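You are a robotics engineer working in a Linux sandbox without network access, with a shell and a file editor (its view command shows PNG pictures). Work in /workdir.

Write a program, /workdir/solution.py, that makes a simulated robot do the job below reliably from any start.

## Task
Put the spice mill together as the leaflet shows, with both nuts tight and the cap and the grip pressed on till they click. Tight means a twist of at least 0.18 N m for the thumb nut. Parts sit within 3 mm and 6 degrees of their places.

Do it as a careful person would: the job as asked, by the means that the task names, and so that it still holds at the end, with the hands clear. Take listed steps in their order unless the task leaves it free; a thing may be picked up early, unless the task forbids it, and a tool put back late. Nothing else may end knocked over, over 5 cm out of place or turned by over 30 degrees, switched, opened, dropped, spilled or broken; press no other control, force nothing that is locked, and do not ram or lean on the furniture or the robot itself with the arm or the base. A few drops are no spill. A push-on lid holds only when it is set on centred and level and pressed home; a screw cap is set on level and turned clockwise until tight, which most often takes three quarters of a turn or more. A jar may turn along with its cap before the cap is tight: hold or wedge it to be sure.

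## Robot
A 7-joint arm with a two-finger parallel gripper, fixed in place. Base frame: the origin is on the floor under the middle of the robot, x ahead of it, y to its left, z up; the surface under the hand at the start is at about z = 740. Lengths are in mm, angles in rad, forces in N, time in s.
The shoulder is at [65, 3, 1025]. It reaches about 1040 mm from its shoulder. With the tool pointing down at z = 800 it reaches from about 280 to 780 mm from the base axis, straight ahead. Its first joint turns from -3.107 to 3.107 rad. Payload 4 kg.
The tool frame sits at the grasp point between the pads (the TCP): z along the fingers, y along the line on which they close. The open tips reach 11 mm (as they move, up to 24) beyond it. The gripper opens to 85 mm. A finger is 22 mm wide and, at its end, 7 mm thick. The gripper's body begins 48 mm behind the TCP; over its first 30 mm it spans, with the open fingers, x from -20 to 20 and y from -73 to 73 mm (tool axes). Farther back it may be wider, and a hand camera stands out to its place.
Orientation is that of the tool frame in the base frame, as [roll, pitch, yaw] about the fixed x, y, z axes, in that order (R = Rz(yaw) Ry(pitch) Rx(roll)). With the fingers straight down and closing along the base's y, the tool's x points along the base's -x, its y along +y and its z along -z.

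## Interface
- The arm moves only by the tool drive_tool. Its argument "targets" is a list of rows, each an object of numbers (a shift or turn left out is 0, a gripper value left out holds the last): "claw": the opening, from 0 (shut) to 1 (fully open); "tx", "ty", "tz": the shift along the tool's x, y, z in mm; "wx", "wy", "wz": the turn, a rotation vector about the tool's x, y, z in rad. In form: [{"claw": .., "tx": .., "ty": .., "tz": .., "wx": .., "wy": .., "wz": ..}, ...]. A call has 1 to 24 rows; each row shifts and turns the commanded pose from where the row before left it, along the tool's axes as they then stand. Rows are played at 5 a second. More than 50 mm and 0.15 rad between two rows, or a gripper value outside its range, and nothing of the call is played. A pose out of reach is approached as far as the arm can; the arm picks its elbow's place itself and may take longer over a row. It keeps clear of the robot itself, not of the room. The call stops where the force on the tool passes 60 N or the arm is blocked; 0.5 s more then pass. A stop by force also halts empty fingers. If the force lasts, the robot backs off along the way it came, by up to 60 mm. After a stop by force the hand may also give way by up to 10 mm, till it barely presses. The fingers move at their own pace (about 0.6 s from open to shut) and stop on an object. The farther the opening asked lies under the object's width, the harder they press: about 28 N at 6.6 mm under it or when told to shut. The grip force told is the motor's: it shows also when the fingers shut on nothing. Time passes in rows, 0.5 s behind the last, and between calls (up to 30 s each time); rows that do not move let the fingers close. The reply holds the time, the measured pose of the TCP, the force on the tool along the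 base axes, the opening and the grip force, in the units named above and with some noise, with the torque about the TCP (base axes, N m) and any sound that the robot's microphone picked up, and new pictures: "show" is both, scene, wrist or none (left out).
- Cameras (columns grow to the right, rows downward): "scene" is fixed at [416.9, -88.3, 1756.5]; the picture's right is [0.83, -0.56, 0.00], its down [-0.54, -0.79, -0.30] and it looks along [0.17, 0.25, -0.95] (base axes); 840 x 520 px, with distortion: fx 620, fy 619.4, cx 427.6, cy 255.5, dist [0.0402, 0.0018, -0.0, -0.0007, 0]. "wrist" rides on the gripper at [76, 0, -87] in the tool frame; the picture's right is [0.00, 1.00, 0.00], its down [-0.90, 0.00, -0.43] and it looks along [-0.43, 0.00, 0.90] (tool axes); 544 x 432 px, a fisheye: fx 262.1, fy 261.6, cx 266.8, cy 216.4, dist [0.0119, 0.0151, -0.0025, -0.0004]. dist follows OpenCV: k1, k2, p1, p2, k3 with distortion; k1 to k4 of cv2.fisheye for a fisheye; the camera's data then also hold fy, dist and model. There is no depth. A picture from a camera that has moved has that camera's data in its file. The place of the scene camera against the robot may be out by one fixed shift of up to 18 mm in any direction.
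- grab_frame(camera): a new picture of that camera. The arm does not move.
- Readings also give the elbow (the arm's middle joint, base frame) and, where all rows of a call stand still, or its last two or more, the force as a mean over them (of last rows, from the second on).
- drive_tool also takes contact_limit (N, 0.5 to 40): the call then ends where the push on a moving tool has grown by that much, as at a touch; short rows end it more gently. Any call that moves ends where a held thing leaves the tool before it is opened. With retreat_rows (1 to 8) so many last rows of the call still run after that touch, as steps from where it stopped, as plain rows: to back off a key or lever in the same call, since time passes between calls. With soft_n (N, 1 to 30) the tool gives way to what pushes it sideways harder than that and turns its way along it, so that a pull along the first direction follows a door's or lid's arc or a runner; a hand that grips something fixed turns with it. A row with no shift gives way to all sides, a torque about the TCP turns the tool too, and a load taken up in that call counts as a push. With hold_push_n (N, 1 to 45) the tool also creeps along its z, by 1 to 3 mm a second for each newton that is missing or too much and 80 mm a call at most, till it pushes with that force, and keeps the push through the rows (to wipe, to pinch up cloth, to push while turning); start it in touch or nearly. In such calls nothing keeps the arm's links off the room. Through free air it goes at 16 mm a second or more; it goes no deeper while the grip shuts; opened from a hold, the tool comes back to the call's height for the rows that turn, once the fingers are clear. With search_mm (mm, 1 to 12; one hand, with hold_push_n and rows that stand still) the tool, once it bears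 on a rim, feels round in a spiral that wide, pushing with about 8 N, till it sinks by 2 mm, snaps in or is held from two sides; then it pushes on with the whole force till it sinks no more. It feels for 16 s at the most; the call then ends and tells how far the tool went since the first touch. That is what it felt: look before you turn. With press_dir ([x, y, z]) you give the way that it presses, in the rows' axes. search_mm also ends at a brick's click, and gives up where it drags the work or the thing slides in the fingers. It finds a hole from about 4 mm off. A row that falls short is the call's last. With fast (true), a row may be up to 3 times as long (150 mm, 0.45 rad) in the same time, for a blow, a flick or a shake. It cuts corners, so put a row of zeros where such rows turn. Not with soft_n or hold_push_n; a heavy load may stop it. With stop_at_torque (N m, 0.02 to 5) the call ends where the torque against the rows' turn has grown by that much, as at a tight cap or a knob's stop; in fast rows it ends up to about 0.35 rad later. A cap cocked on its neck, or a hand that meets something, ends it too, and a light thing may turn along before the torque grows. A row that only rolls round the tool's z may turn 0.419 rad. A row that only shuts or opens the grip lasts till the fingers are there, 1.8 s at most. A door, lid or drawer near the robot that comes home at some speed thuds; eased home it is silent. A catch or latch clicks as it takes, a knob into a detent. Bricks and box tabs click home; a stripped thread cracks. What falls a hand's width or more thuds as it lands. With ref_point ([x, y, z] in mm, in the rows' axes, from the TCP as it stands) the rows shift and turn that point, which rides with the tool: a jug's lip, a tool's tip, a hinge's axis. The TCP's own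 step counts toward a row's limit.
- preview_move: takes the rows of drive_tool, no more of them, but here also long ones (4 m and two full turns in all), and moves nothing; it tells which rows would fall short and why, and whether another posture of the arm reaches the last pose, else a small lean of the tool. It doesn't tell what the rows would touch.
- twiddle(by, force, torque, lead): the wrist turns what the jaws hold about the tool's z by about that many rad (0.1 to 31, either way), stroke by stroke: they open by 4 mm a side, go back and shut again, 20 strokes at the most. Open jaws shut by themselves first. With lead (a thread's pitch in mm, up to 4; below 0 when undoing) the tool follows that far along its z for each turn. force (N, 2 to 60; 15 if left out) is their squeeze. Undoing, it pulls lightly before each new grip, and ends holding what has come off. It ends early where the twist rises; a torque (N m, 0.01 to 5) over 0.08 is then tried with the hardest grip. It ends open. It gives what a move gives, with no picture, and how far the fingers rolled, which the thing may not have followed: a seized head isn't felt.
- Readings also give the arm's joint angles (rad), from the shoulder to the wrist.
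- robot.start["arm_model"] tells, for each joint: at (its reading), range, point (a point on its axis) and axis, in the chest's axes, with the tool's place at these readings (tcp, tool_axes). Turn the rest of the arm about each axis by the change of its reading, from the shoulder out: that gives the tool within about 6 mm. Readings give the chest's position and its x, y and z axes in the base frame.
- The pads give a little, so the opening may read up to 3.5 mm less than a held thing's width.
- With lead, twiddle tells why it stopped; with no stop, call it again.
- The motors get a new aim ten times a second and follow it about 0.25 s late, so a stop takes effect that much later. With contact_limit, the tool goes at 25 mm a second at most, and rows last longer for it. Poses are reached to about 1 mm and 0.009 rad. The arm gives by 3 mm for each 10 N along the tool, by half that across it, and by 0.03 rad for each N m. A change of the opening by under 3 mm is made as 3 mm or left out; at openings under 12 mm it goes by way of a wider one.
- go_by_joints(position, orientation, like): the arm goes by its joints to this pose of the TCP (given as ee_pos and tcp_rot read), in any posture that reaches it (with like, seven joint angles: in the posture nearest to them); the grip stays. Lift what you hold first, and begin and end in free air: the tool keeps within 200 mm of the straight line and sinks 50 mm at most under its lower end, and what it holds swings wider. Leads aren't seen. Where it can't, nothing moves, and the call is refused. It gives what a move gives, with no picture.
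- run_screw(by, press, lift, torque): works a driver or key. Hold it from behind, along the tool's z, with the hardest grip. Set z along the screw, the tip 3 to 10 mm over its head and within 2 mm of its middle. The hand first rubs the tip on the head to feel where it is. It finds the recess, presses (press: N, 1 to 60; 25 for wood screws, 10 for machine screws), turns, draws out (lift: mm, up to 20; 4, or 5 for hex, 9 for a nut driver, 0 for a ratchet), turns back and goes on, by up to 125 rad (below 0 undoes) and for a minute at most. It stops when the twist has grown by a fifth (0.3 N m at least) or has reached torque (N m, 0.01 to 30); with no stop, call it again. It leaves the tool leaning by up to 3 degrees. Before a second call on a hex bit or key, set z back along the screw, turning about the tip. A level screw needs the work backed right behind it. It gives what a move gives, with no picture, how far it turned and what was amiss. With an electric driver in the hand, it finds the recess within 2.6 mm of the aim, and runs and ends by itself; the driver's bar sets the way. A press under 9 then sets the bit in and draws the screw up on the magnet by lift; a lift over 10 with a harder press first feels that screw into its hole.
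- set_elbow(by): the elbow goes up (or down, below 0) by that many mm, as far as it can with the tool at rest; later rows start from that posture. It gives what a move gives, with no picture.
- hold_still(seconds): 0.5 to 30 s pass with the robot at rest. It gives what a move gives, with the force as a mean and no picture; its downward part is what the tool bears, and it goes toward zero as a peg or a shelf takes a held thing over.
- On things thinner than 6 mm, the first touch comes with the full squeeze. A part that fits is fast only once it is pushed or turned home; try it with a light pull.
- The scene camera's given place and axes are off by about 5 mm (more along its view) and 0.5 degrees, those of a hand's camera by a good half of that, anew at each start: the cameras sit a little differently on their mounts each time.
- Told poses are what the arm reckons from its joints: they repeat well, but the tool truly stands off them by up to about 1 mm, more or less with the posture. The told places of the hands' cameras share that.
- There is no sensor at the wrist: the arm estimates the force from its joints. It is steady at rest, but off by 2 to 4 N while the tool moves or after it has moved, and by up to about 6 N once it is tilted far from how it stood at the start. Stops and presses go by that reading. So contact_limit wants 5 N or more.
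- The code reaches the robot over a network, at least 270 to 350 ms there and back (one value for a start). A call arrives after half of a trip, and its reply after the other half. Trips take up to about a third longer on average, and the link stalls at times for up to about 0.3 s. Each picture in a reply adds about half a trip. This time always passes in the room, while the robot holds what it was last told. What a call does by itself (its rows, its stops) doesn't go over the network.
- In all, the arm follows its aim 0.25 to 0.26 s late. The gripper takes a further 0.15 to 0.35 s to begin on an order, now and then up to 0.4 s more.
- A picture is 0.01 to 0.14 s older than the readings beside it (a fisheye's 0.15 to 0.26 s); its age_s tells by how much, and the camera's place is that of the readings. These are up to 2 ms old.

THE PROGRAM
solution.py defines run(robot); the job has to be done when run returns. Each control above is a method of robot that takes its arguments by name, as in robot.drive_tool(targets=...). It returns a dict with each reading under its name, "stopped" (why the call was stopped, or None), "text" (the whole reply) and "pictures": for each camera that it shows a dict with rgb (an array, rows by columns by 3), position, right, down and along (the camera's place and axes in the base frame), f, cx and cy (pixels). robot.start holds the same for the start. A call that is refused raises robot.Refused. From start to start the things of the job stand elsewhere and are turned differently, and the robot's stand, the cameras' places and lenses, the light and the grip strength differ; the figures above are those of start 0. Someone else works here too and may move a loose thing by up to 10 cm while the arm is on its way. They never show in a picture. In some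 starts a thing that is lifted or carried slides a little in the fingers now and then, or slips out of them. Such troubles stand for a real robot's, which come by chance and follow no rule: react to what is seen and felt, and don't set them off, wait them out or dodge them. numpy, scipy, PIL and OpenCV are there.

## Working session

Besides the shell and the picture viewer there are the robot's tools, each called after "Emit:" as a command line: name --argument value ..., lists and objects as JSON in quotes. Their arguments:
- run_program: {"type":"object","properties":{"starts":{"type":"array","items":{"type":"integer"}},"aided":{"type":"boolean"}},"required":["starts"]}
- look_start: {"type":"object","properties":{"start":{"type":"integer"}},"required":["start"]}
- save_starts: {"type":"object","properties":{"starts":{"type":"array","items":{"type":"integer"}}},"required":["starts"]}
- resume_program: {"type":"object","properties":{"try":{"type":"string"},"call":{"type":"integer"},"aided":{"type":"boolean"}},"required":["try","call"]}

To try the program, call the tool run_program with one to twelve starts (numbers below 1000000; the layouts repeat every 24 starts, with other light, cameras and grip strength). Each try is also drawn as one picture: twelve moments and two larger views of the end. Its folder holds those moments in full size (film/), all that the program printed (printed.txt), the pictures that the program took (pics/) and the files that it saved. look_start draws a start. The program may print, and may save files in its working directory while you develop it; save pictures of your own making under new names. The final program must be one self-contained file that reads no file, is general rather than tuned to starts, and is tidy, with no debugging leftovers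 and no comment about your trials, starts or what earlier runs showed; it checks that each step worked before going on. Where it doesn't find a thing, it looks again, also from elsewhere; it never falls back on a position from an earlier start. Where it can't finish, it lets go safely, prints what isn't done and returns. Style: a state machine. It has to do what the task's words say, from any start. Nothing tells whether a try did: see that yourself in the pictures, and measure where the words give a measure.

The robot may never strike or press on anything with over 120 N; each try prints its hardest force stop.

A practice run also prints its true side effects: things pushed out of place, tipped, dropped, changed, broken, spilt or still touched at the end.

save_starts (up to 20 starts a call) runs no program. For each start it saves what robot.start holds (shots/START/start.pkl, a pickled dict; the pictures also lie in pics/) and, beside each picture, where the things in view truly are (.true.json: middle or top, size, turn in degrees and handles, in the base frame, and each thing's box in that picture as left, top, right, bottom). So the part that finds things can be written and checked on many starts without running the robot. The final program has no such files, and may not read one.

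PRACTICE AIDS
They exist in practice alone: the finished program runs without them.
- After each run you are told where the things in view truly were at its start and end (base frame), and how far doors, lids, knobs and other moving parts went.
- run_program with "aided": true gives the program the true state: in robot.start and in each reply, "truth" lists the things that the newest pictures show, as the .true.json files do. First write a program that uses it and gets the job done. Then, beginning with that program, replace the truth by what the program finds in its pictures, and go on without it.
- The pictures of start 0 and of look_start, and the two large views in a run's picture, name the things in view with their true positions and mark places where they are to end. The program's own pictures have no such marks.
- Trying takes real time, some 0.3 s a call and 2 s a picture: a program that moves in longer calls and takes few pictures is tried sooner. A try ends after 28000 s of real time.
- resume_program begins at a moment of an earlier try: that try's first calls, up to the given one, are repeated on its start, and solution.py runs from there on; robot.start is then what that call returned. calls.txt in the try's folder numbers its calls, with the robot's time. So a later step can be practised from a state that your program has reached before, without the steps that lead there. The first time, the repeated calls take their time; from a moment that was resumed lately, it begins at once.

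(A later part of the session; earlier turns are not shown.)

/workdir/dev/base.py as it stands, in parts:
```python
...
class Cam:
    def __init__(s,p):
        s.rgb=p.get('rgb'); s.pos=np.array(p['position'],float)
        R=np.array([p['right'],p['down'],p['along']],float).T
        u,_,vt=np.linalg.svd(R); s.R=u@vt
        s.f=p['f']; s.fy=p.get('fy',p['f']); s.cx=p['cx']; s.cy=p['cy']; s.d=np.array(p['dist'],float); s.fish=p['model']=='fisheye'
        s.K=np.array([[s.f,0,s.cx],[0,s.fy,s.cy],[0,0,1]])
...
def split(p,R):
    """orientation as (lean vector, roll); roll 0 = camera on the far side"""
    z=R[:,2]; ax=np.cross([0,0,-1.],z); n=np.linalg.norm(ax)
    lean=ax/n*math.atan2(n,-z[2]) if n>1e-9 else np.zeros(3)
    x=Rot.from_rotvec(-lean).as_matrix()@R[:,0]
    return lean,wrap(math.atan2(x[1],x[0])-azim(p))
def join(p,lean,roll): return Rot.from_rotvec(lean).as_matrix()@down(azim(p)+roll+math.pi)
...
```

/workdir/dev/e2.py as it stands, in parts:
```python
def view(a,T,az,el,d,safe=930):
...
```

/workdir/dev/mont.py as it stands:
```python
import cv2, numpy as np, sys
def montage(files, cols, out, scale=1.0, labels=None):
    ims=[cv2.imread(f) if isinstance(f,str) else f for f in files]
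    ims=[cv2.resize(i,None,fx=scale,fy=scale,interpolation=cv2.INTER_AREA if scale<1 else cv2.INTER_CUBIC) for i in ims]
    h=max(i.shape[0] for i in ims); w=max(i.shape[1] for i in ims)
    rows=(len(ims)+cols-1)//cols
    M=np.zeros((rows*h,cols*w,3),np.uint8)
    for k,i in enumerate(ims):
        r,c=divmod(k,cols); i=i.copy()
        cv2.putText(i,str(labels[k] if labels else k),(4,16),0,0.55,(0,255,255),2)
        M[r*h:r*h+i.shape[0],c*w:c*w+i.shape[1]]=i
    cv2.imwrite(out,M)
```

View /workdir/dev/m2.png

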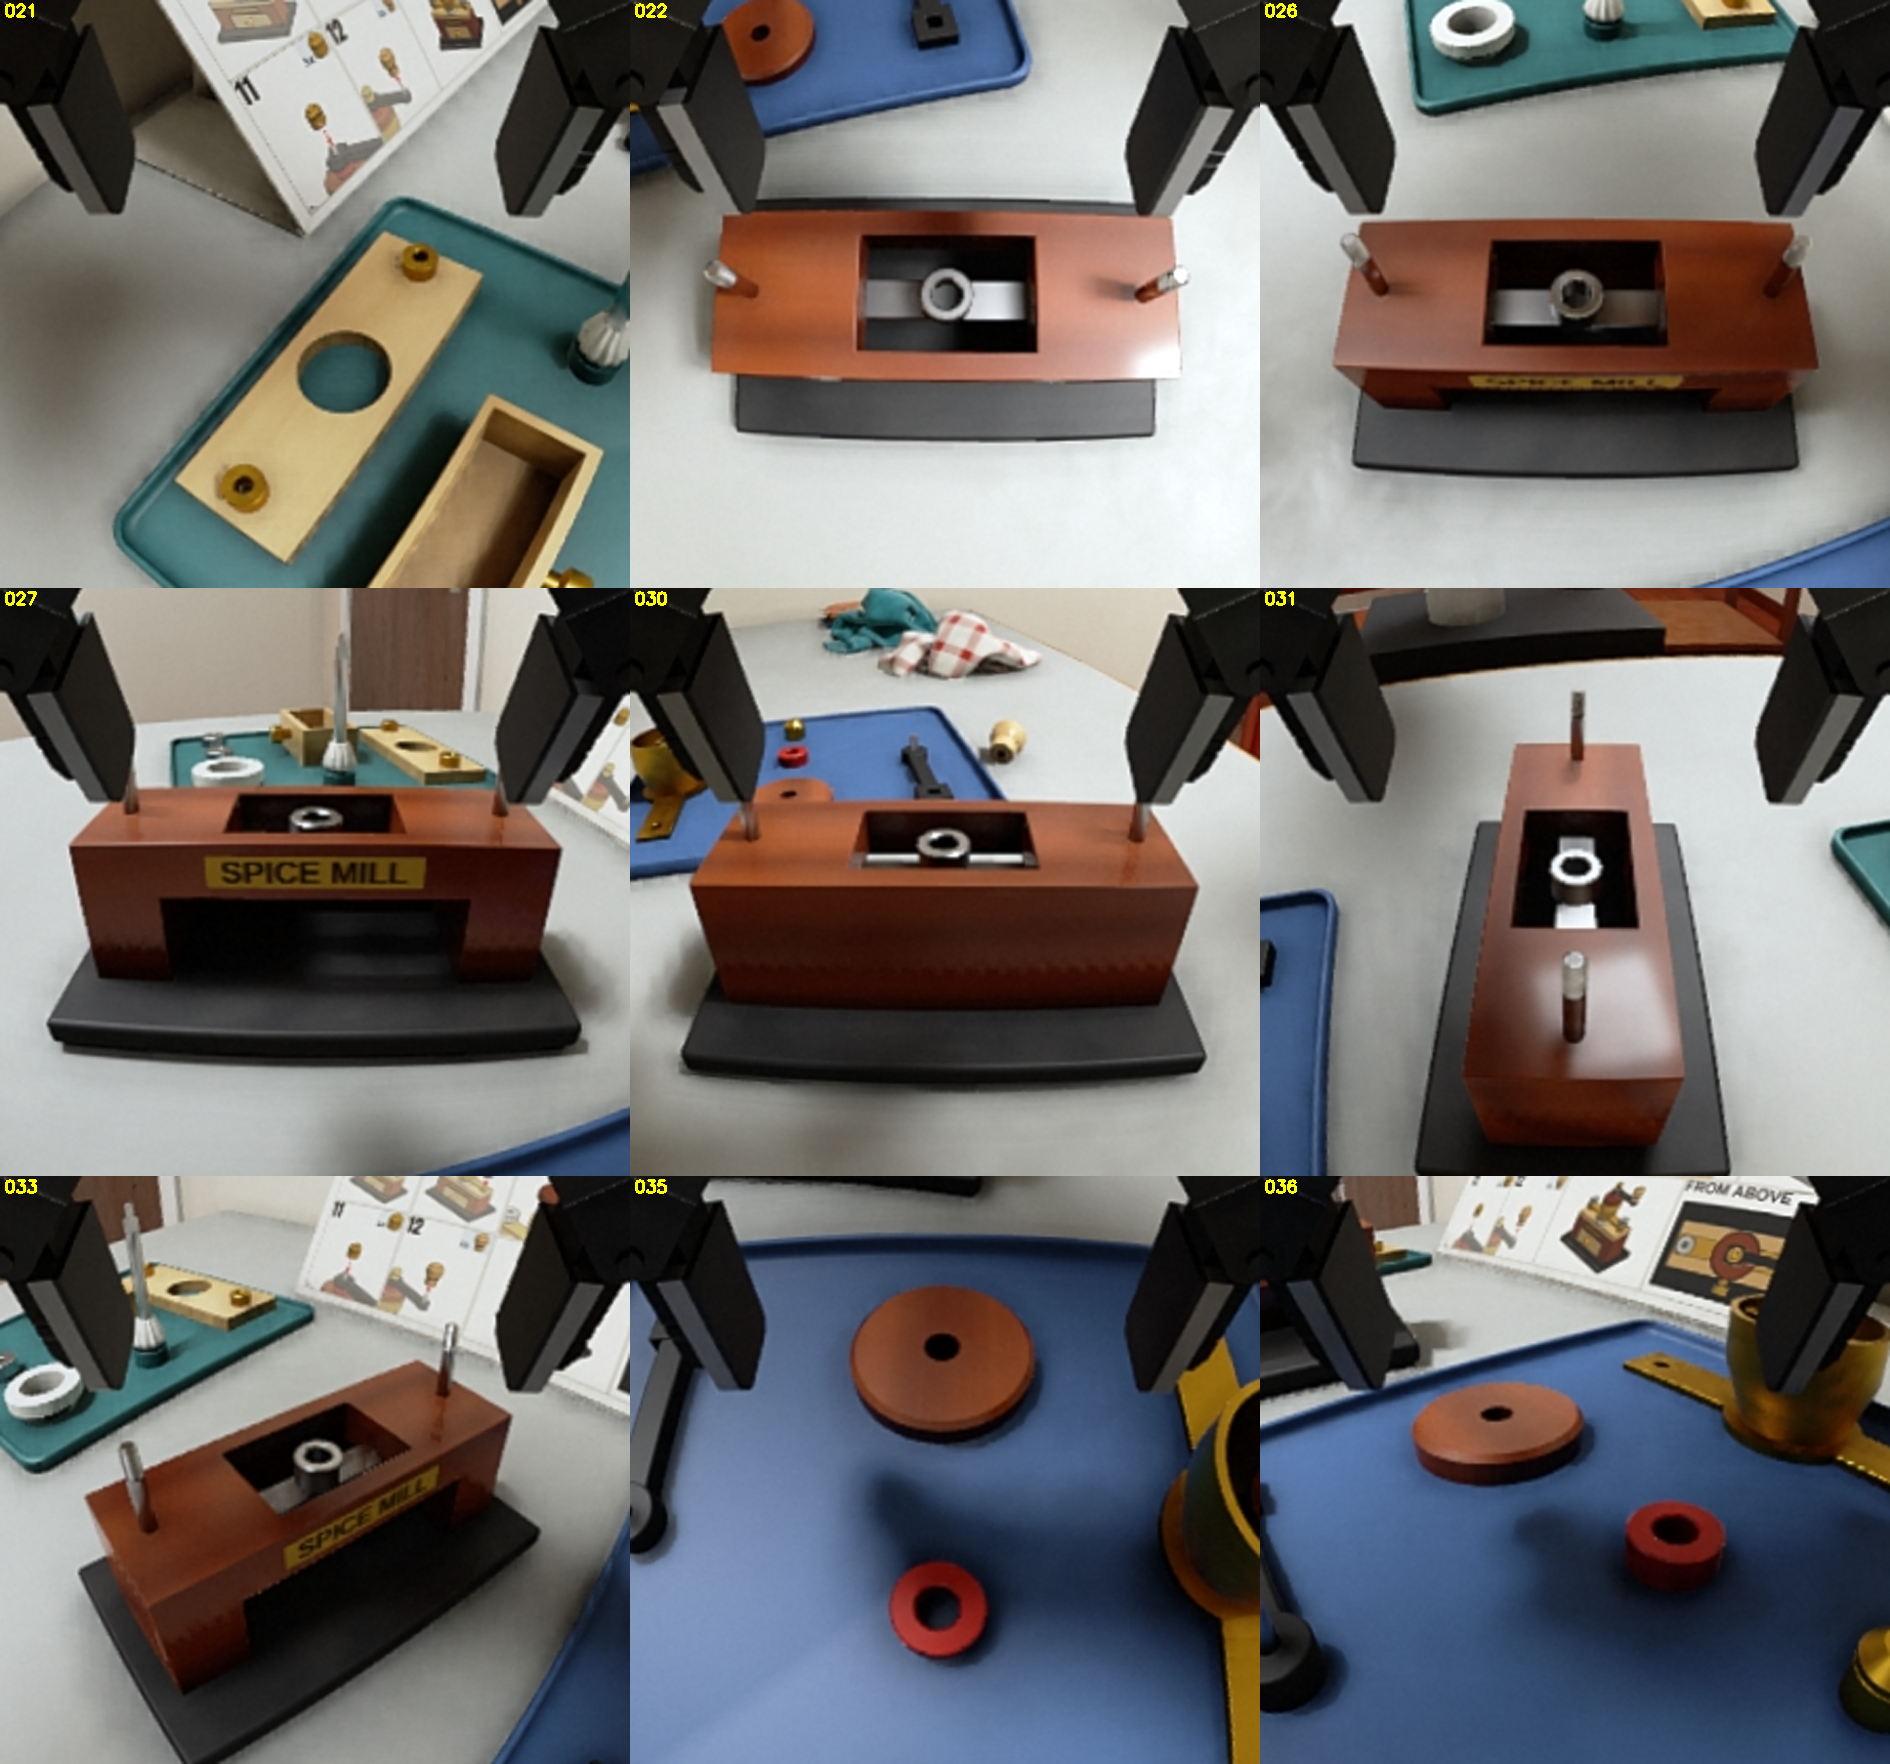

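View /workdir/dev/m3.png

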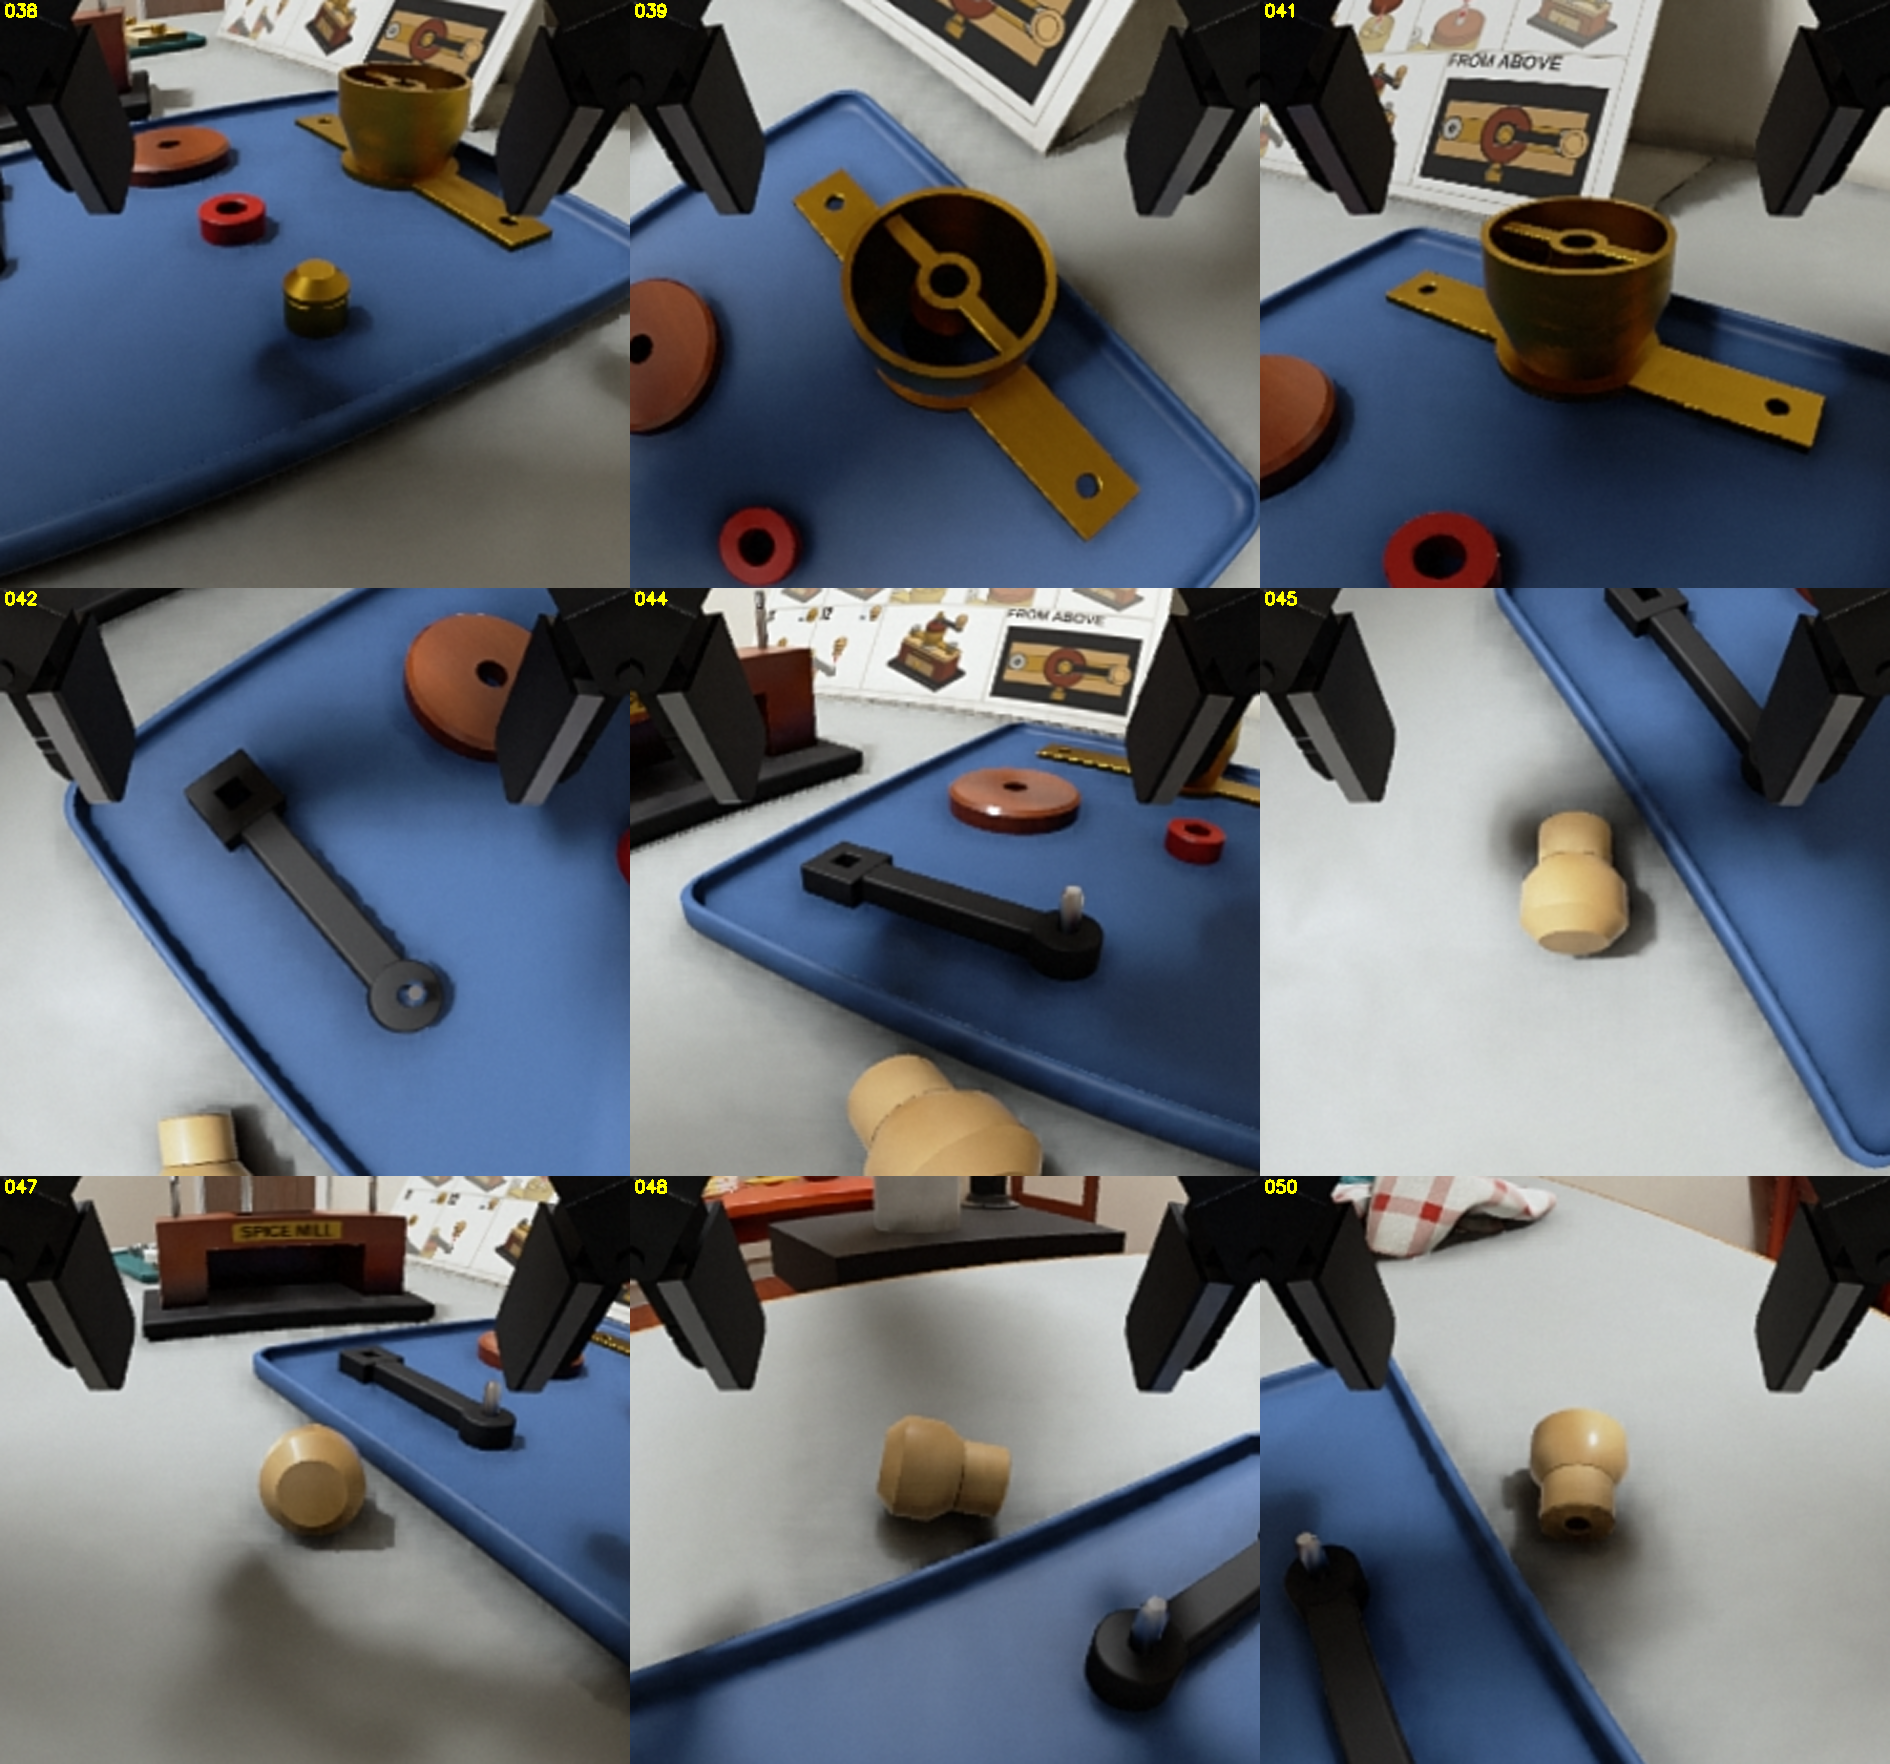

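```bash
cd /workdir/dev; cat > geo.py <<'E'
import math
import cv2
import numpy as np
from scipy.spatial.transform import Rotation

UP = np.array([0.0, 0.0, 1.0])


# ---------------------------------------------------------------- geometry

def unit(v):
    v = np.asarray(v, float)
    return v / (np.linalg.norm(v, axis=-1, keepdims=True) + 1e-12)


def wrap(angle, period=2 * math.pi):
    return (angle + period / 2) % period - period / 2


def turn(vector):
    return cv2.Rodrigues(np.asarray(vector, float))[0]


def turn_of(matrix):
    return Rotation.from_matrix(matrix).as_rotvec()


def heading(v):
    return math.atan2(v[1], v[0])


def level(angle):
    return np.array([math.cos(angle), math.sin(angle), 0.0])


def angle_between(a, b):
    return math.atan2(np.linalg.norm(np.cross(a, b)), np.dot(a, b))


def swing(a, b):
    """The shortest turn that takes direction a to direction b."""
    return turn(unit(np.cross(a, b)) * angle_between(a, b))


class Pose:
    """A rigid placement: axes R and origin p."""

    def __init__(self, p=(0, 0, 0), R=None):
        self.p = np.array(p, float)
        self.R = np.eye(3) if R is None else np.array(R, float)

    def __matmul__(self, other):
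        return Pose(self.p + self.R @ other.p, self.R @ other.R)

    def __call__(self, points):
        return np.asarray(points, float) @ self.R.T + self.p

    def inv(self):
        return Pose(-self.R.T @ self.p, self.R.T)

    def shifted(self, by):
        return Pose(self.p + by, self.R)

    def turned(self, vector, about=None):
        about = self.p if about is None else about
        Q = turn(vector)
        return Pose(about + Q @ (self.p - about), Q @ self.R)

    @property
    def yaw(self):
        return heading(self.R[:, 0])

    @property
    def tilt(self):
        return angle_between(self.R[:, 2], UP)


def upright(p, yaw=0.0):
    return Pose(p, turn(UP * yaw))


def square_up(matrix):
    u, _, vt = np.linalg.svd(matrix)
    return u @ vt


# ---------------------------------------------------------------- shapes

class Box:
    def __init__(self, xs, ys, zs, paint=None):
        self.lo, self.hi = np.array([xs, ys, zs], float).T
        self.paint = paint

    def inside(self, P, margin):
        return np.all((P > self.lo + margin) & (P < self.hi - margin), axis=-1)

    def creases(self, gap):
        points, tangents = [], []
        for a in range(3):
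            b, c = (a + 1) % 3, (a + 2) % 3
            along = spread(self.lo[a], self.hi[a], gap)
            for vb in (self.lo[b], self.hi[b]):
                for vc in (self.lo[c], self.hi[c]):
                    P = np.zeros((len(along), 3))
                    P[:, a], P[:, b], P[:, c] = along, vb, vc
                    points.append(P)
                    tangents.append(np.tile(np.eye(3)[a], (len(along), 1)))
        return np.vstack(points), np.vstack(tangents)

    def skin(self, gap):
        points, normals = [], []
        for a in range(3):
            b, c = (a + 1) % 3, (a + 2) % 3
            B, C = np.meshgrid(spread(self.lo[b], self.hi[b], gap), spread(self.lo[c], self.hi[c], gap))
            for value, sign in ((self.lo[a], -1), (self.hi[a], 1)):
                P = np.zeros((B.size, 3))
                P[:, a], P[:, b], P[:, c] = value, B.ravel(), C.ravel()
                points.append(P)
                normals.append(np.tile(sign * np.eye(3)[a], (B.size, 1)))
        return np.vstack(points), np.vstack(normals)

    def outline(self, eye, gap):
        return np.zeros((0, 3)), np.zeros((0, 3)), np.zeros((0, 3))


class Lathe:
    """A turned solid; the profile (radius, height) runs up its outer side."""

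    def __init__(self, profile, paint=None, at=(0, 0, 0), axis=UP):
        self.profile = np.array(profile, float)
        self.paint = paint
        self.place = Pose(at, swing(UP, np.asarray(axis, float)))
        r, z = self.profile[:, 0].max(), self.profile[:, 1]
        corners = self.place([[-r, -r, z.min()], [r, r, z.max()]])
        self.lo, self.hi = corners.min(0), corners.max(0)

    def inside(self, P, margin):
        Q = self.place.inv()(P)
        r, z = self.profile.T
        limit = np.interp(Q[..., 2], z + 1e-6 * np.arange(len(z)), r)
        return ((np.hypot(Q[..., 0], Q[..., 1]) < limit - margin)
                & (Q[..., 2] > z[0] + margin) & (Q[..., 2] < z[-1] - margin))

    def circle(self, r, z, gap):
        a = spread(0, 2 * math.pi * r, min(gap, max(0.5 * r, 1.0))) / r
        out = np.stack([np.cos(a), np.sin(a), 0 * a], 1)
        return self.place(out * r + UP * z), out @ self.place.R.T

    def creases(self, gap):
        rings = [self.circle(r, z, gap) for r, z in self.profile]
        return np.vstack([P for P, _ in rings]), np.cross(self.place.R[:, 2], np.vstack([N for _, N in rings]))

    def skin(self, gap):
        line = np.vstack([[0, self.profile[0, 1]], self.profile, [0, self.profile[-1, 1]]])
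        points, normals = [], []
        for a, b in zip(line[:-1], line[1:]):
            length = np.linalg.norm(b - a)
            dr, dz = (b - a) / length
            for s in spread(0, length, gap):
                P, out = self.circle(a[0] + s * dr, a[1] + s * dz, gap)
                points.append(P)
                normals.append(out * dz - self.place.R[:, 2] * dr)
        return np.vstack(points), np.vstack(normals)

    def outline(self, eye, gap):
        """Where the curved sides turn away from an eye: points, tangents and normals."""
        e = self.place.inv()(eye)
        rho, phi = math.hypot(e[0], e[1]), heading(e)
        rows = [np.zeros((0, 9))]
        for (r0, z0), (r1, z1) in zip(self.profile[:-1], self.profile[1:]):
            if z1 - z0 < 0.01:
                continue
            slope = (r1 - r0) / (z1 - z0)
            cos = (r0 + slope * (e[2] - z0)) / (rho + 1e-9)
            if abs(cos) >= 1:
                continue
            s = spread(0, z1 - z0, gap)[:, None]
            for side in (-1, 1):
                out = level(phi + side * math.acos(cos))
                along = out * slope + UP
                P = out * r0 + UP * z0 + s * along
                rows.append(np.hstack([P, np.tile(np.r_[unit(along), unit(out - slope * UP)], (len(P), 1))]))
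        rows = np.vstack(rows)
        return self.place(rows[:, :3]), rows[:, 3:6] @ self.place.R.T, rows[:, 6:] @ self.place.R.T


def spread(lo, hi, gap):
    n = max(1, round(abs(hi - lo) / gap))
    return lo + (np.arange(n) + 0.5) * (hi - lo) / n


def rod(r, z0, z1, paint=None, x=0.0):
    return Lathe([(r, z0), (r, z1)], paint, (x, 0, 0))


def slab(length, width, z0, z1, paint=None, x=0.0):
    return Box((x - length / 2, x + length / 2), (-width / 2, width / 2), (z0, z1), paint)


class Shape:
    """Solids added in order; one with no paint is cut out of those before it."""

    def __init__(self, solids, gap=2.0):
        self.solids, self.gap = solids, gap
        self.lo = np.min([s.lo for s in solids if s.paint], 0)
        self.hi = np.max([s.hi for s in solids if s.paint], 0)
        self.middle = (self.lo + self.hi) / 2
        P, T = (np.vstack(a) for a in zip(*(s.creases(gap) for s in solids)))
        U = unit(np.cross(T, [0.3, 0.5, 0.81]))
        a = spread(0, 2 * math.pi, 0.13)[:, None, None]
        filled = self.inside(P + 0.2 * (np.cos(a) * U + np.sin(a) * np.cross(T, U))).mean(0)
        self.kept = (filled > 0.05) & (filled < 0.95) & (abs(filled - 0.5) > 0.07)
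        self.edge_points, self.edge_tangents = P[self.kept], T[self.kept]
        skins = [(*s.skin(1.5 * gap), s.paint) for s in solids if s.paint]
        P, N = np.vstack([s[0] for s in skins]), np.vstack([s[1] for s in skins])
        paints = np.concatenate([[s[2]] * len(s[0]) for s in skins])
        keep = self.inside(P - 0.2 * N) & ~self.inside(P + 0.2 * N)
        self.skin_points, self.skin_normals, self.skin_paints = P[keep], N[keep], paints[keep]

    def inside(self, P, margin=0.0):
        flat = P.reshape(-1, 3)
        result = np.zeros(len(flat), bool)
        near = np.flatnonzero(np.all((flat > self.lo + margin) & (flat < self.hi - margin), axis=1))
        if len(near):
            Q, hit = flat[near], np.zeros(len(near), bool)
            for s in self.solids:
                hit = hit | s.inside(Q, margin) if s.paint else hit & ~s.inside(Q, -margin)
            result[near] = hit
        return result.reshape(P.shape[:-1])

    def hides(self, P, eye, margin=0.25):
        """Which points lie behind this shape as seen from the eye."""
        ray = unit(eye - P) + 1e-9
        a, b = (self.lo - P) / ray, (self.hi - P) / ray
        first, last = np.maximum(np.minimum(a, b).max(1), 0.3), np.maximum(a, b).min(1)
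        crossing = np.flatnonzero(last > first)
        hidden = np.zeros(len(P), bool)
        if len(crossing):
            first, last = first[crossing, None], last[crossing, None]
            steps = int(np.clip((last - first).max() / 1.5, 8, 36))
            s = first + (last - first) * spread(0, 1, 1 / steps) ** 1.5
            hidden[crossing] = self.inside(P[crossing, None] + s[..., None] * ray[crossing, None], margin).any(1)
        return hidden

    def edges(self, eye):
        """Points and tangents of the edges that an eye sees."""
        P, T, N = (np.vstack(a) for a in zip(*(s.outline(eye, self.gap) for s in self.solids if s.paint)))
        keep = self.inside(P - 0.2 * N) & ~self.inside(P + 0.2 * N)
        P, T = np.vstack([self.edge_points, P[keep]]), np.vstack([self.edge_tangents, T[keep]])
        seen = ~self.hides(P, eye)
        return P[seen], T[seen]

    def faces(self, eye, most=150):
        """Surface points that an eye sees, with their paints."""
        facing = np.einsum('ij,ij->i', unit(eye - self.skin_points), self.skin_normals)
        index = np.flatnonzero(facing > 0.3)
        index = index[np.linspace(0, len(index) - 1, min(len(index), most)).astype(int)]
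        index = index[~self.hides(self.skin_points[index], eye)]
        return self.skin_points[index], self.skin_paints[index]


# ---------------------------------------------------------------- pictures

class View:
    """A picture with its camera; `mount` corrects the camera's told place."""

    def __init__(self, picture, mount=None):
        self.told = Pose(picture['position'],
                         square_up(np.array([picture['right'], picture['down'], picture['along']], float).T))
        self.place = self.told @ (mount or Pose())
        self.focal = np.array([picture['f'], picture.get('fy', picture['f'])])
        self.centre = np.array([picture['cx'], picture['cy']])
        self.dist = np.array(picture['dist'], float)
        self.fisheye = picture['model'] == 'fisheye'
        self.rgb = picture['rgb'].astype(np.float32)
        self.smooth = cv2.GaussianBlur(self.rgb, (0, 0), 0.6)

    def pixels_of(self, Q):
        """Pixels of points given in the camera's axes."""
        x, y, z = Q[..., 0], Q[..., 1], Q[..., 2]
        if self.fisheye:
            r = np.hypot(x, y) + 1e-9
            t = np.arctan2(r, z)
            k, t2 = self.dist, t * t
            gain = t * (1 + t2 * (k[0] + t2 * (k[1] + t2 * (k[2] + t2 * k[3])))) / r
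            a, b = x * gain, y * gain
        else:
            k1, k2, p1, p2, k3 = self.dist
            x, y = x / z, y / z
            r2 = x * x + y * y
            gain = 1 + r2 * (k1 + r2 * (k2 + r2 * k3))
            a = x * gain + 2 * p1 * x * y + p2 * (r2 + 2 * x * x)
            b = y * gain + p1 * (r2 + 2 * y * y) + 2 * p2 * x * y
        return np.stack([a, b], -1) * self.focal + self.centre

    def pixels(self, P):
        return self.pixels_of(self.place.inv()(P))

    def frames(self, uv, border=4):
        h, w = self.rgb.shape[:2]
        ok = (uv[..., 0] > border) & (uv[..., 0] < w - border) & (uv[..., 1] > border) & (uv[..., 1] < h - border)
        if self.fisheye:
            ok &= np.linalg.norm(uv - self.centre, axis=-1) < 275
        return ok

    def across(self, P, T):
        """Pixels of edge points and the picture's normals to the edges."""
        uv = self.pixels(P)
        along = self.pixels(P + 0.1 * T) - uv
        along = unit(along)
        return uv, np.stack([-along[:, 1], along[:, 0]], 1)

    def find_edges(self, uv, normal, reach):
        """Offset along each normal to the best edge within reach, and how clear that edge is."""
        step = 0.5
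        s = np.arange(-reach - 1, reach + 1.01, step)
        tangent = np.stack([normal[:, 1], -normal[:, 0]], 1)
        line = uv[:, None] + s[:, None] * normal[:, None]
        colour = sum(sample(self.smooth, line + k * tangent[:, None]) for k in (-1, 0, 1)) / 3
        slope = np.linalg.norm(colour[:, 2:] - colour[:, :-2], axis=2)
        s = s[1:-1]
        clear = slope / (colour[:, 1:-1].mean(2) + 40)
        peak = (slope[:, 1:-1] >= slope[:, :-2]) & (slope[:, 1:-1] > slope[:, 2:])
        merit = peak * np.minimum(clear[:, 1:-1], 0.25) * np.exp(-0.5 * (s[1:-1] / (0.7 * reach)) ** 2)
        rows, best = np.arange(len(uv)), merit.argmax(1) + 1
        a, b, c = (slope[rows, best + k] for k in (-1, 0, 1))
        offset = s[best] + step * np.clip(0.5 * (a - c) / (a - 2 * b + c - 1e-9), -0.5, 0.5)
        return offset, np.clip((clear[rows, best] - 0.025) / 0.1, 0, 1) * (merit.max(1) > 0)


def sample(image, uv):
    flat = uv.reshape(-1, 2).astype(np.float32)
    padded = np.resize(flat, (-(-len(flat) // 1024), 1024, 2))
    values = cv2.remap(image, padded, None, cv2.INTER_LINEAR, borderMode=cv2.BORDER_REPLICATE)
    return values.reshape(-1, *image.shape[2:])[:len(flat)].reshape(*uv.shape[:-1], *image.shape[2:])
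E
cat > dims.py <<'E'
from geo import *
import geo, json, glob, pickle
M={
'body':(dict(L=190,W=110,h=10,l=164,w=58,H=70,ox=64,oy=42,dx=104,dz=46,sx=68,sr=3,sh=103,br=9,bi=4.8,bz=68,gw=16,gz=58),
 lambda L,W,h,l,w,H,ox,oy,dx,dz,sx,sr,sh,br,bi,bz,gw,gz:[slab(L,W,0,h,'black'),slab(l,w,h,H,'brown'),slab(ox,oy,30,H),Box((-dx/2,dx/2),(-w/2,23),(h,dz)),
   rod(sr,H,sh,'steel',sx),rod(sr,H,sh,'steel',-sx),slab(ox,gw,gz-4,gz,'steel'),rod(br,gz,bz,'steel'),rod(bi,gz,bz)]),
'drawer':(dict(L=102,W=50,H=34,t=4,kz=17,nr=5,n=9,kr=9,k=19),
 lambda L,W,H,t,kz,nr,n,kr,k:[slab(L,W,0,H,'wood'),slab(L-2*t,W-2*t,4,H),Lathe([(nr,0),(nr,n),(kr,n),(kr,k)],'brass',(0,-W/2,kz),(0,-1,0))]),
'deck':(dict(L=164,W=58,H=12,R=20,sx=68,br=8,bi=3.8,bh=22),
 lambda L,W,H,R,sx,br,bi,bh:[slab(L,W,0,H,'wood'),rod(R,0,H),rod(br,H,bh,'brass',sx),rod(br,H,bh,'brass',-sx),rod(bi,0,bh,None,sx),rod(bi,0,bh,None,-sx)]),
'ring':(dict(R=27,r=19,h=10,H=20,ri=16),lambda R,r,h,H,ri:[Lathe([(r,0),(r,h),(R,h),(R,H)],'white'),rod(ri,0,H)]),
'spindle':(dict(R=13,r=5,z1=14,z2=18,z3=32,r3=7,s=8,z4=100,z5=109,pr=2.8,z6=117,tr=1.5,z7=120),
 lambda R,r,z1,z2,z3,r3,s,z4,z5,pr,z6,tr,z7:[rod(4,0,z1,'steel'),Lathe([(R,z1),(R,z2),(r3,z3)],'white'),rod(r,z3,z4,'steel'),slab(s,s,z4,z5,'steel'),Lathe([(pr,z5),(pr,z6),(tr,z7)],'steel')]),
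'hopper':(dict(L=162,W=24,h=3,fr=26,r0=21,r1=29,z1=28,H=44,ri=26.5,sx=68,hr=4,br=9,bi=5.5,bz=42,gw=7),
 lambda L,W,h,fr,r0,r1,z1,H,ri,sx,hr,br,bi,bz,gw:[slab(L,W,0,h,'brass'),Lathe([(fr,0),(fr,h),(r0,h),(r1,z1),(r1,H)],'brass'),Lathe([(r0-3,0),(ri,z1),(ri,H)]),
   rod(hr,0,h,None,sx),rod(hr,0,h,None,-sx),slab(53,gw,bz-6,bz,'brass'),rod(br,bz-8,bz,'brass'),rod(bi,0,H)]),
'cover':(dict(R=29,h=8,r=27,H=10,ri=5.6),lambda R,h,r,H,ri:[Lathe([(R,0),(R,h),(r,H)],'brown'),rod(ri,0,H)]),
'collar':(dict(R=12,H=10,ri=5.6),lambda R,H,ri:[rod(R,0,H,'red'),rod(ri,0,H)]),
'arm':(dict(s=22,H=9,q=9,w=13,h=8,d=75,R=10,H2=9,pr=3,pz=19,tr=1.8,tz=22),
 lambda s,H,q,w,h,d,R,H2,pr,pz,tr,tz:[slab(s,s,0,H,'black'),Box((s/2,d),(-w/2,w/2),(0,h),'black'),rod(R,0,H2,'black',d),slab(q,q,0,H),Lathe([(pr,H2),(pr,pz),(tr,tz)],'steel',(d,0,0))]),
'nut':(dict(R=13,h=3,H=15,ri=3.4),lambda R,h,H,ri:[Lathe([(8,0),(8,h),(R,h),(R,H)],'steel'),rod(ri,0,H)]),
'cap':(dict(R=9,h=12,r=5,H=17),lambda R,h,r,H:[Lathe([(R,0),(R,h),(r,H)],'brass'),rod(3,0,10)]),
'grip':(dict(r0=10,z1=13,R=14,z2=20,z3=28,r4=8,H=34,ri=3.3),lambda r0,z1,R,z2,z3,r4,H,ri:[Lathe([(r0,0),(r0,z1),(R,z2),(R,z3),(r4,H)],'wood'),rod(ri,0,13)]),
}
def load(run,cam='wrist'):
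    out={}
    for f in sorted(glob.glob('../runs/%s/pics/*_%s.png'%(run,cam))):
        d=json.load(open(f[:-3]+'json')); d['rgb']=cv2.imread(f)[:,:,::-1]; out[int(f.split('/')[-1][:3])]=d
    return out
FM=np.zeros((432,544),np.uint8)
def fmask(pics):
    g=np.array([p['rgb'].max(2) for p in pics.values()]); m=(np.percentile(g,85,axis=0)<115).astype(np.uint8)
    m[:200]=0
    return cv2.dilate(cv2.morphologyEx(m,cv2.MORPH_CLOSE,np.ones((9,9))),np.ones((7,7)))
r=math.radians
def init():
    P={'body':upright([594,14,740],r(-13)),'drawer':upright([669.5,342.3,745],r(-88)),'deck':upright([758,305,745],r(-88)),'ring':upright([578,240,745],r(-88)),
    'spindle':upright([663,232,745],r(-88)),'hopper':upright([748,-216,745],r(-90)),'cover':upright([659,-156,745]),'collar':upright([658,-236,745]),
    'arm':upright([567,-137,745],r(-90)),'nut':upright([573,380,745]),'nut2':upright([575,318,745]),'cap':upright([658,-296,745])}
    ax=level(r(-120))*math.sin(r(78))+UP*math.cos(r(78))
    P['grip']=Pose(np.array([493,-216,753])-17*ax,swing(UP,ax))
    return P
def kind(n): return n.rstrip('2')
def draw(view,shapes,poses,names,mask,scale=4,box=None):
    im=cv2.resize(view.rgb[:,:,::-1].astype(np.uint8),None,fx=scale,fy=scale,interpolation=cv2.INTER_CUBIC)
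    U=[]
    for n in names:
        P,T=vis(view,shapes,poses,n,mask)[:2]
        uv=view.pixels(poses[n](P)); U.append(uv)
        for u in uv: cv2.circle(im,tuple(np.round((u+0.5)*scale-0.5).astype(int)),1,(0,255,0),-1)
    U=np.vstack(U)
    lo=np.maximum(U.min(0)-8,0).astype(int)*scale; hi=(U.max(0)+8).astype(int)*scale
    return im[lo[1]:hi[1],lo[0]:hi[0]][::-1,::-1]
def alledges(sh,eye):
    C=[s.creases(sh.gap) for s in sh.solids]; O=[s.outline(eye,sh.gap) for s in sh.solids if s.paint]
    return np.vstack([c[0] for c in C]+[o[0] for o in O]),np.vstack([c[1] for c in C]+[o[1] for o in O]),np.vstack([o[2] for o in O])
def vis(view,shapes,poses,n,mask):
    sh=shapes[kind(n)]; eye=poses[n].inv()(view.place.p)
    P,T,N=alledges(sh,eye); k=len(sh.kept)
    keep=np.r_[sh.kept,sh.inside(P[k:]-0.2*N)&~sh.inside(P[k:]+0.2*N)]
    W=poses[n](P); uv=view.pixels(W)
    keep&=view.frames(uv)&(np.linalg.norm(W-view.place.p,axis=1)<290)&(np.linalg.norm(uv-view.centre,axis=1)<230)
    idx=np.flatnonzero(keep); idx=idx[mask[uv[idx,1].astype(int),uv[idx,0].astype(int)]==0]
    for m in poses:
        if len(idx): idx=idx[~shapes[kind(m)].hides(poses[m].inv()(W[idx]),poses[m].inv()(view.place.p))]
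    return P[idx],T[idx],idx
class Lite:
    def __init__(s,solids,gap): s.solids=solids; s.gap=gap
def bundle(pics,poses,dims,mount,offs,reaches,fitdims,mask,viewsig=(0.3,0.0007),fixed=()):
    names=list(poses); keys=list(pics)
    for reach in reaches:
        shapes={k:Shape(M[k][1](**dims[k]),1.5) for k in dims}
        col={}; n=6
        for k in keys: col[k]=n; n+=6
        for m in names: col[m]=n; n+=6
        for k in dims:
            for d in dims[k]: col[k,d]=n; n+=1
        H=np.zeros((n,n)); g=np.zeros(n); res=[]
        for k in keys:
            v=View(pics[k],mount@Pose(offs[k][:3],turn(offs[k][3:])))
            for m in names:
                P,T,idx=vis(v,shapes,poses,m,mask)
                if len(P)<15: continue
                W=poses[m](P); uv,nr=v.across(W,T@poses[m].R.T)
                off,w=v.find_edges(uv,nr,reach)
                G=np.stack([np.einsum('ij,ij->i',v.pixels(W+0.01*e)-uv,nr)/0.01 for e in np.eye(3)],1)
                Q=v.place.inv()(W); Gc=G@v.place.R
                Jc=-np.c_[Gc,np.cross(Q,Gc)]
                J=[Jc,Jc,np.c_[G,np.cross(W-poses[m].p,G)]]; c=list(range(6))+list(range(col[k],col[k]+6))+list(range(col[m],col[m]+6))
                if fitdims:
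                    eye=poses[m].inv()(v.place.p); P0=alledges(shapes[kind(m)],eye)[0]
                    for d in dims[kind(m)]:
                        for e in (1e-4,-1e-4):
                            dd=dict(dims[kind(m)]); dd[d]+=e
                            P1=alledges(Lite(M[kind(m)][1](**dd),1.5),eye)[0]
                            if len(P1)==len(P0):
                                J.append(np.einsum('ij,ij->i',(P1[idx]-P)@poses[m].R.T/e,G)[:,None]); c.append(col[kind(m),d]); break
                J=np.hstack(J); w=w/(1+(off/(0.3*reach))**2)**2/0.5**2*0.2
                H[np.ix_(c,c)]+=J.T@(J*w[:,None]); g[c]+=J.T@(w*off); res.append(off[w>0.02])
        pr=np.full(n,1/1.5**2); x0=np.zeros(n); pr[:3]=1/9; pr[3:6]=1/0.01**2
        for k in keys: pr[col[k]:col[k]+6]=np.repeat(1/np.array(viewsig)**2,3); x0[col[k]:col[k]+6]=offs[k]
        for m in names:
            pr[col[m]:col[m]+6]=[0.1,0.1,1e4,1e8,1e8,100] if m!='grip' else [0.1,0.1,0.1,100,100,100]
        for k in dims:
            for d in dims[k]:
                x0[col[k,d]]=dims[k][d]-M[k][0][d]
                if (k,d) in fixed: pr[col[k,d]]=1e4
        x=np.linalg.solve(H+np.diag(pr),g-pr*x0); sd=np.sqrt(np.diag(np.linalg.inv(H+np.diag(pr))))
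        mount=mount@Pose(x[:3],turn(x[3:6]))
        for k in keys: offs[k]=offs[k]+x[col[k]:col[k]+6]
        for m in names: poses[m]=poses[m].turned(x[col[m]+3:col[m]+6]).shifted(x[col[m]:col[m]+3])
        for k in dims:
            for d in dims[k]: dims[k][d]+=x[col[k,d]]
        res=np.concatenate(res); print(reach,len(res),'med',np.median(abs(res)).round(3),mount.p.round(2),turn_of(mount.R).round(4))
    return mount,{kd:sd[c] for kd,c in col.items() if isinstance(kd,tuple)}
if __name__=='__main__':
    pics=load('004_start3'); mask=fmask(pics); del pics[0]
    poses=init(); dims={k:dict(v[0]) for k,v in M.items()}; offs={k:np.zeros(6) for k in pics}
    mount,_=bundle(pics,poses,dims,Pose(),offs,[8,8,6,5,4],False,mask,(0.05,0.0001))
    mount,sd=bundle(pics,poses,dims,mount,offs,[6,5,4,4,3,3,2,2,2],True,mask)
    for k in dims: print(k,' '.join('%s=%.2f(%.2f)'%(d,v,sd[k,d]) for d,v in dims[k].items()))
    for m in poses: print(m,poses[m].p.round(2),round(math.degrees(poses[m].yaw),2),round(math.degrees(poses[m].tilt),2))
    print(np.std(list(offs.values()),axis=0))
    pickle.dump((poses,dims,mount,offs,mask),open('fit.pkl','wb'))
E
time python3 dims.py
```

```text
8 36030 med 1.41 [-0.    0.64  0.06] [ 0.0011  0.001  -0.0033]
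8 36312 med 1.026 [0.04 1.01 0.25] [ 0.0013  0.0015 -0.0053]
6 36183 med 0.744 [0.05 1.03 0.42] [ 0.0004  0.0017 -0.0061]
5 35603 med 0.608 [0.04 1.02 0.54] [-0.0002  0.0018 -0.0064]
4 34802 med 0.53 [0.04 1.   0.62] [-0.0008  0.0019 -0.0064]
6 36226 med 0.56 [-0.04  1.08  0.89] [-0.0005  0.0026 -0.0064]
5 36021 med 0.339 [-0.04  1.04  0.92] [-0.0007  0.0026 -0.0062]
4 35875 med 0.293 [-0.01  1.    0.94] [-0.0008  0.0024 -0.0061]
4 35973 med 0.277 [0.02 0.97 0.95] [-0.0009  0.0023 -0.006 ]
3 35391 med 0.262 [0.04 0.93 0.94] [-0.0011  0.0022 -0.0059]
3 35474 med 0.257 [0.06 0.9  0.94] [-0.0012  0.0021 -0.0058]
2 34149 med 0.237 [0.07 0.84 0.95] [-0.0016  0.002  -0.0058]
2 33893 med 0.228 [0.09 0.79 0.96] [-0.0018  0.002  -0.0057]
2 33724 med 0.222 [0.11 0.75 0.97] [-0.002   0.0019 -0.0057]
body L=189.22(0.15) W=108.68(0.10) h=12.32(0.08) l=163.70(0.12) w=57.82(0.07) H=68.84(0.09) ox=60.46(0.11) oy=40.11(0.11) dx=104.46(0.20) dz=49.20(0.11) sx=68.14(0.08) sr=2.84(0.04) sh=101.99(0.28) br=8.95(0.07) bi=5.13(0.11) bz=66.68(0.13) gw=13.64(0.15) gz=57.44(0.15)
drawer L=101.50(0.10) W=50.34(0.08) H=33.68(0.06) t=4.65(0.05) kz=19.43(0.11) nr=4.95(0.10) n=8.89(0.11) kr=8.71(0.08) k=18.33(0.12)
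deck L=164.31(0.16) W=58.24(0.10) H=11.35(0.08) R=20.90(0.06) sx=68.06(0.09) br=8.73(0.06) bi=3.54(0.14) bh=21.13(0.14)
ring R=27.00(0.04) r=19.39(0.15) h=9.68(0.11) H=19.53(0.08) ri=16.15(0.05)
spindle R=12.61(0.10) r=4.89(0.04) z1=13.31(0.16) z2=21.37(0.50) z3=35.94(0.15) r3=6.90(0.13) s=7.16(0.15) z4=99.60(0.15) z5=108.56(0.16) pr=2.81(0.12) z6=117.18(0.81) tr=1.53(0.16) z7=119.85(0.20)
hopper L=161.51(0.21) W=24.09(0.10) h=3.37(0.07) fr=26.92(0.07) r0=20.67(0.10) r1=28.93(0.05) z1=26.26(0.45) H=43.73(0.07) ri=26.23(0.05) sx=67.84(0.15) hr=3.65(0.10) br=8.58(0.09) bi=5.50(1.50) bz=40.20(0.11) gw=4.77(0.23)
cover R=28.98(0.04) h=7.58(0.07) r=27.01(0.05) H=9.73(0.07) ri=5.40(0.08)
collar R=11.87(0.04) H=9.23(0.08) ri=5.63(0.06)
arm s=21.73(0.07) H=9.28(0.08) q=8.23(0.12) w=11.45(0.08) h=8.57(0.09) d=74.95(0.09) R=9.94(0.04) H2=9.36(0.11) pr=2.90(0.07) pz=18.60(0.94) tr=1.78(0.09) tz=21.66(0.15)
nut R=12.64(0.04) h=4.12(0.13) H=14.11(0.09) ri=3.19(0.08)
cap R=8.91(0.04) h=12.57(0.11) r=4.97(0.06) H=16.72(0.12)
grip r0=10.02(0.06) z1=11.86(0.13) R=14.00(0.05) z2=18.37(0.19) z3=28.53(0.13) r4=8.98(0.07) H=33.52(0.11) ri=3.18(0.28)
body [594.64  13.24 740.18] -13.27 0.01
drawer [670.27 341.62 745.02] -88.31 0.02
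deck [758.33 304.13 744.96] -88.37 0.01
ring [577.85 238.87 744.9 ] -88.2 0.0
spindle [663.22 231.28 745.03] -91.79 0.0
hopper [ 748.55 -217.75  744.98] -90.37 0.02
cover [ 659.11 -157.06  744.89] -0.34 0.01
collar [ 658.51 -237.03  744.99] -0.04 0.0
arm [ 567.11 -138.4   745.08] -90.4 0.02
nut [573.9  378.89 745.01] -0.14 0.0
nut2 [575.6  316.84 744.98] -0.18 0.0
cap [ 658.12 -296.91  745.03] 0.02 0.0
grip [ 501.17 -202.9   749.57] -23.55 78.02
[0.14789945 0.19731633 0.23771519 0.00023878 0.00028159 0.00033954]
real	0m20.916s
user	0m26.350s
sys	0m0.116s
```

```bash
cd /workdir/dev; cat > ov.py <<'E'
from dims import *
from mont import montage
poses,dims,mount,offs,mask=pickle.load(open('fit.pkl','rb'))
pics=load('004_start3'); shapes={k:Shape(M[k][1](**dims[k]),1.5) for k in dims}
L=[]
for k,n in [(27,'body'),(22,'body'),(12,'drawer'),(21,'deck'),(6,'ring'),(18,'spindle'),(15,'spindle'),(39,'hopper'),(41,'hopper'),(44,'arm'),(42,'arm'),(10,'nut'),(38,'cap'),(48,'grip'),(50,'grip'),(36,'collar')]:
    v=View(pics[k],mount@Pose(offs[k][:3],turn(offs[k][3:])))
    im=draw(v,shapes,poses,[n],mask,2); s=int(np.clip(2*480/max(im.shape[:2]),2,8))
    L.append(draw(v,shapes,poses,[n],mask,s)[:480,:480])
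montage(L,4,'m1.png')
for k in offs: print(k,(View(pics[k]).told.R@offs[k][:3]).round(2),end='; ')
E
python3 ov.py
```

```text
1 [-0.03 -0.38 -0.26]; 2 [-0.11  0.11 -0.12]; 6 [-0.28 -0.09 -0.05]; 9 [ 0.09 -0.15 -0.11]; 10 [-0.22 -0.05  0.02]; 12 [ 0.08 -0.08 -0.13]; 15 [-0.03  0.05  0.22]; 16 [0.12 0.3  0.1 ]; 18 [-0.19 -0.05 -0.27]; 21 [0.28 0.18 0.41]; 22 [ 0.11 -0.32 -0.21]; 26 [ 0.28  0.18 -0.04]; 27 [ 0.17 -0.52  0.31]; 30 [0.18 0.68 0.05]; 31 [ 0.17  0.03 -0.34]; 33 [ 0.06  0.22 -0.22]; 35 [ 0.15  0.19 -0.31]; 36 [-0.12 -0.24 -0.02]; 38 [-0.21  0.08 -0.05]; 39 [ 0.03 -0.06 -0.13]; 41 [ 0.03 -0.2  -0.03]; 42 [ 0.12  0.16 -0.13]; 44 [-0.18 -0.06 -0.01]; 45 [ 0.06 -0.1  -0.2 ]; 47 [-0.21 -0.02 -0.17]; 48 [-0.26  0.01  0.13]; 50 [-0.09  0.14  0.28]; 
```

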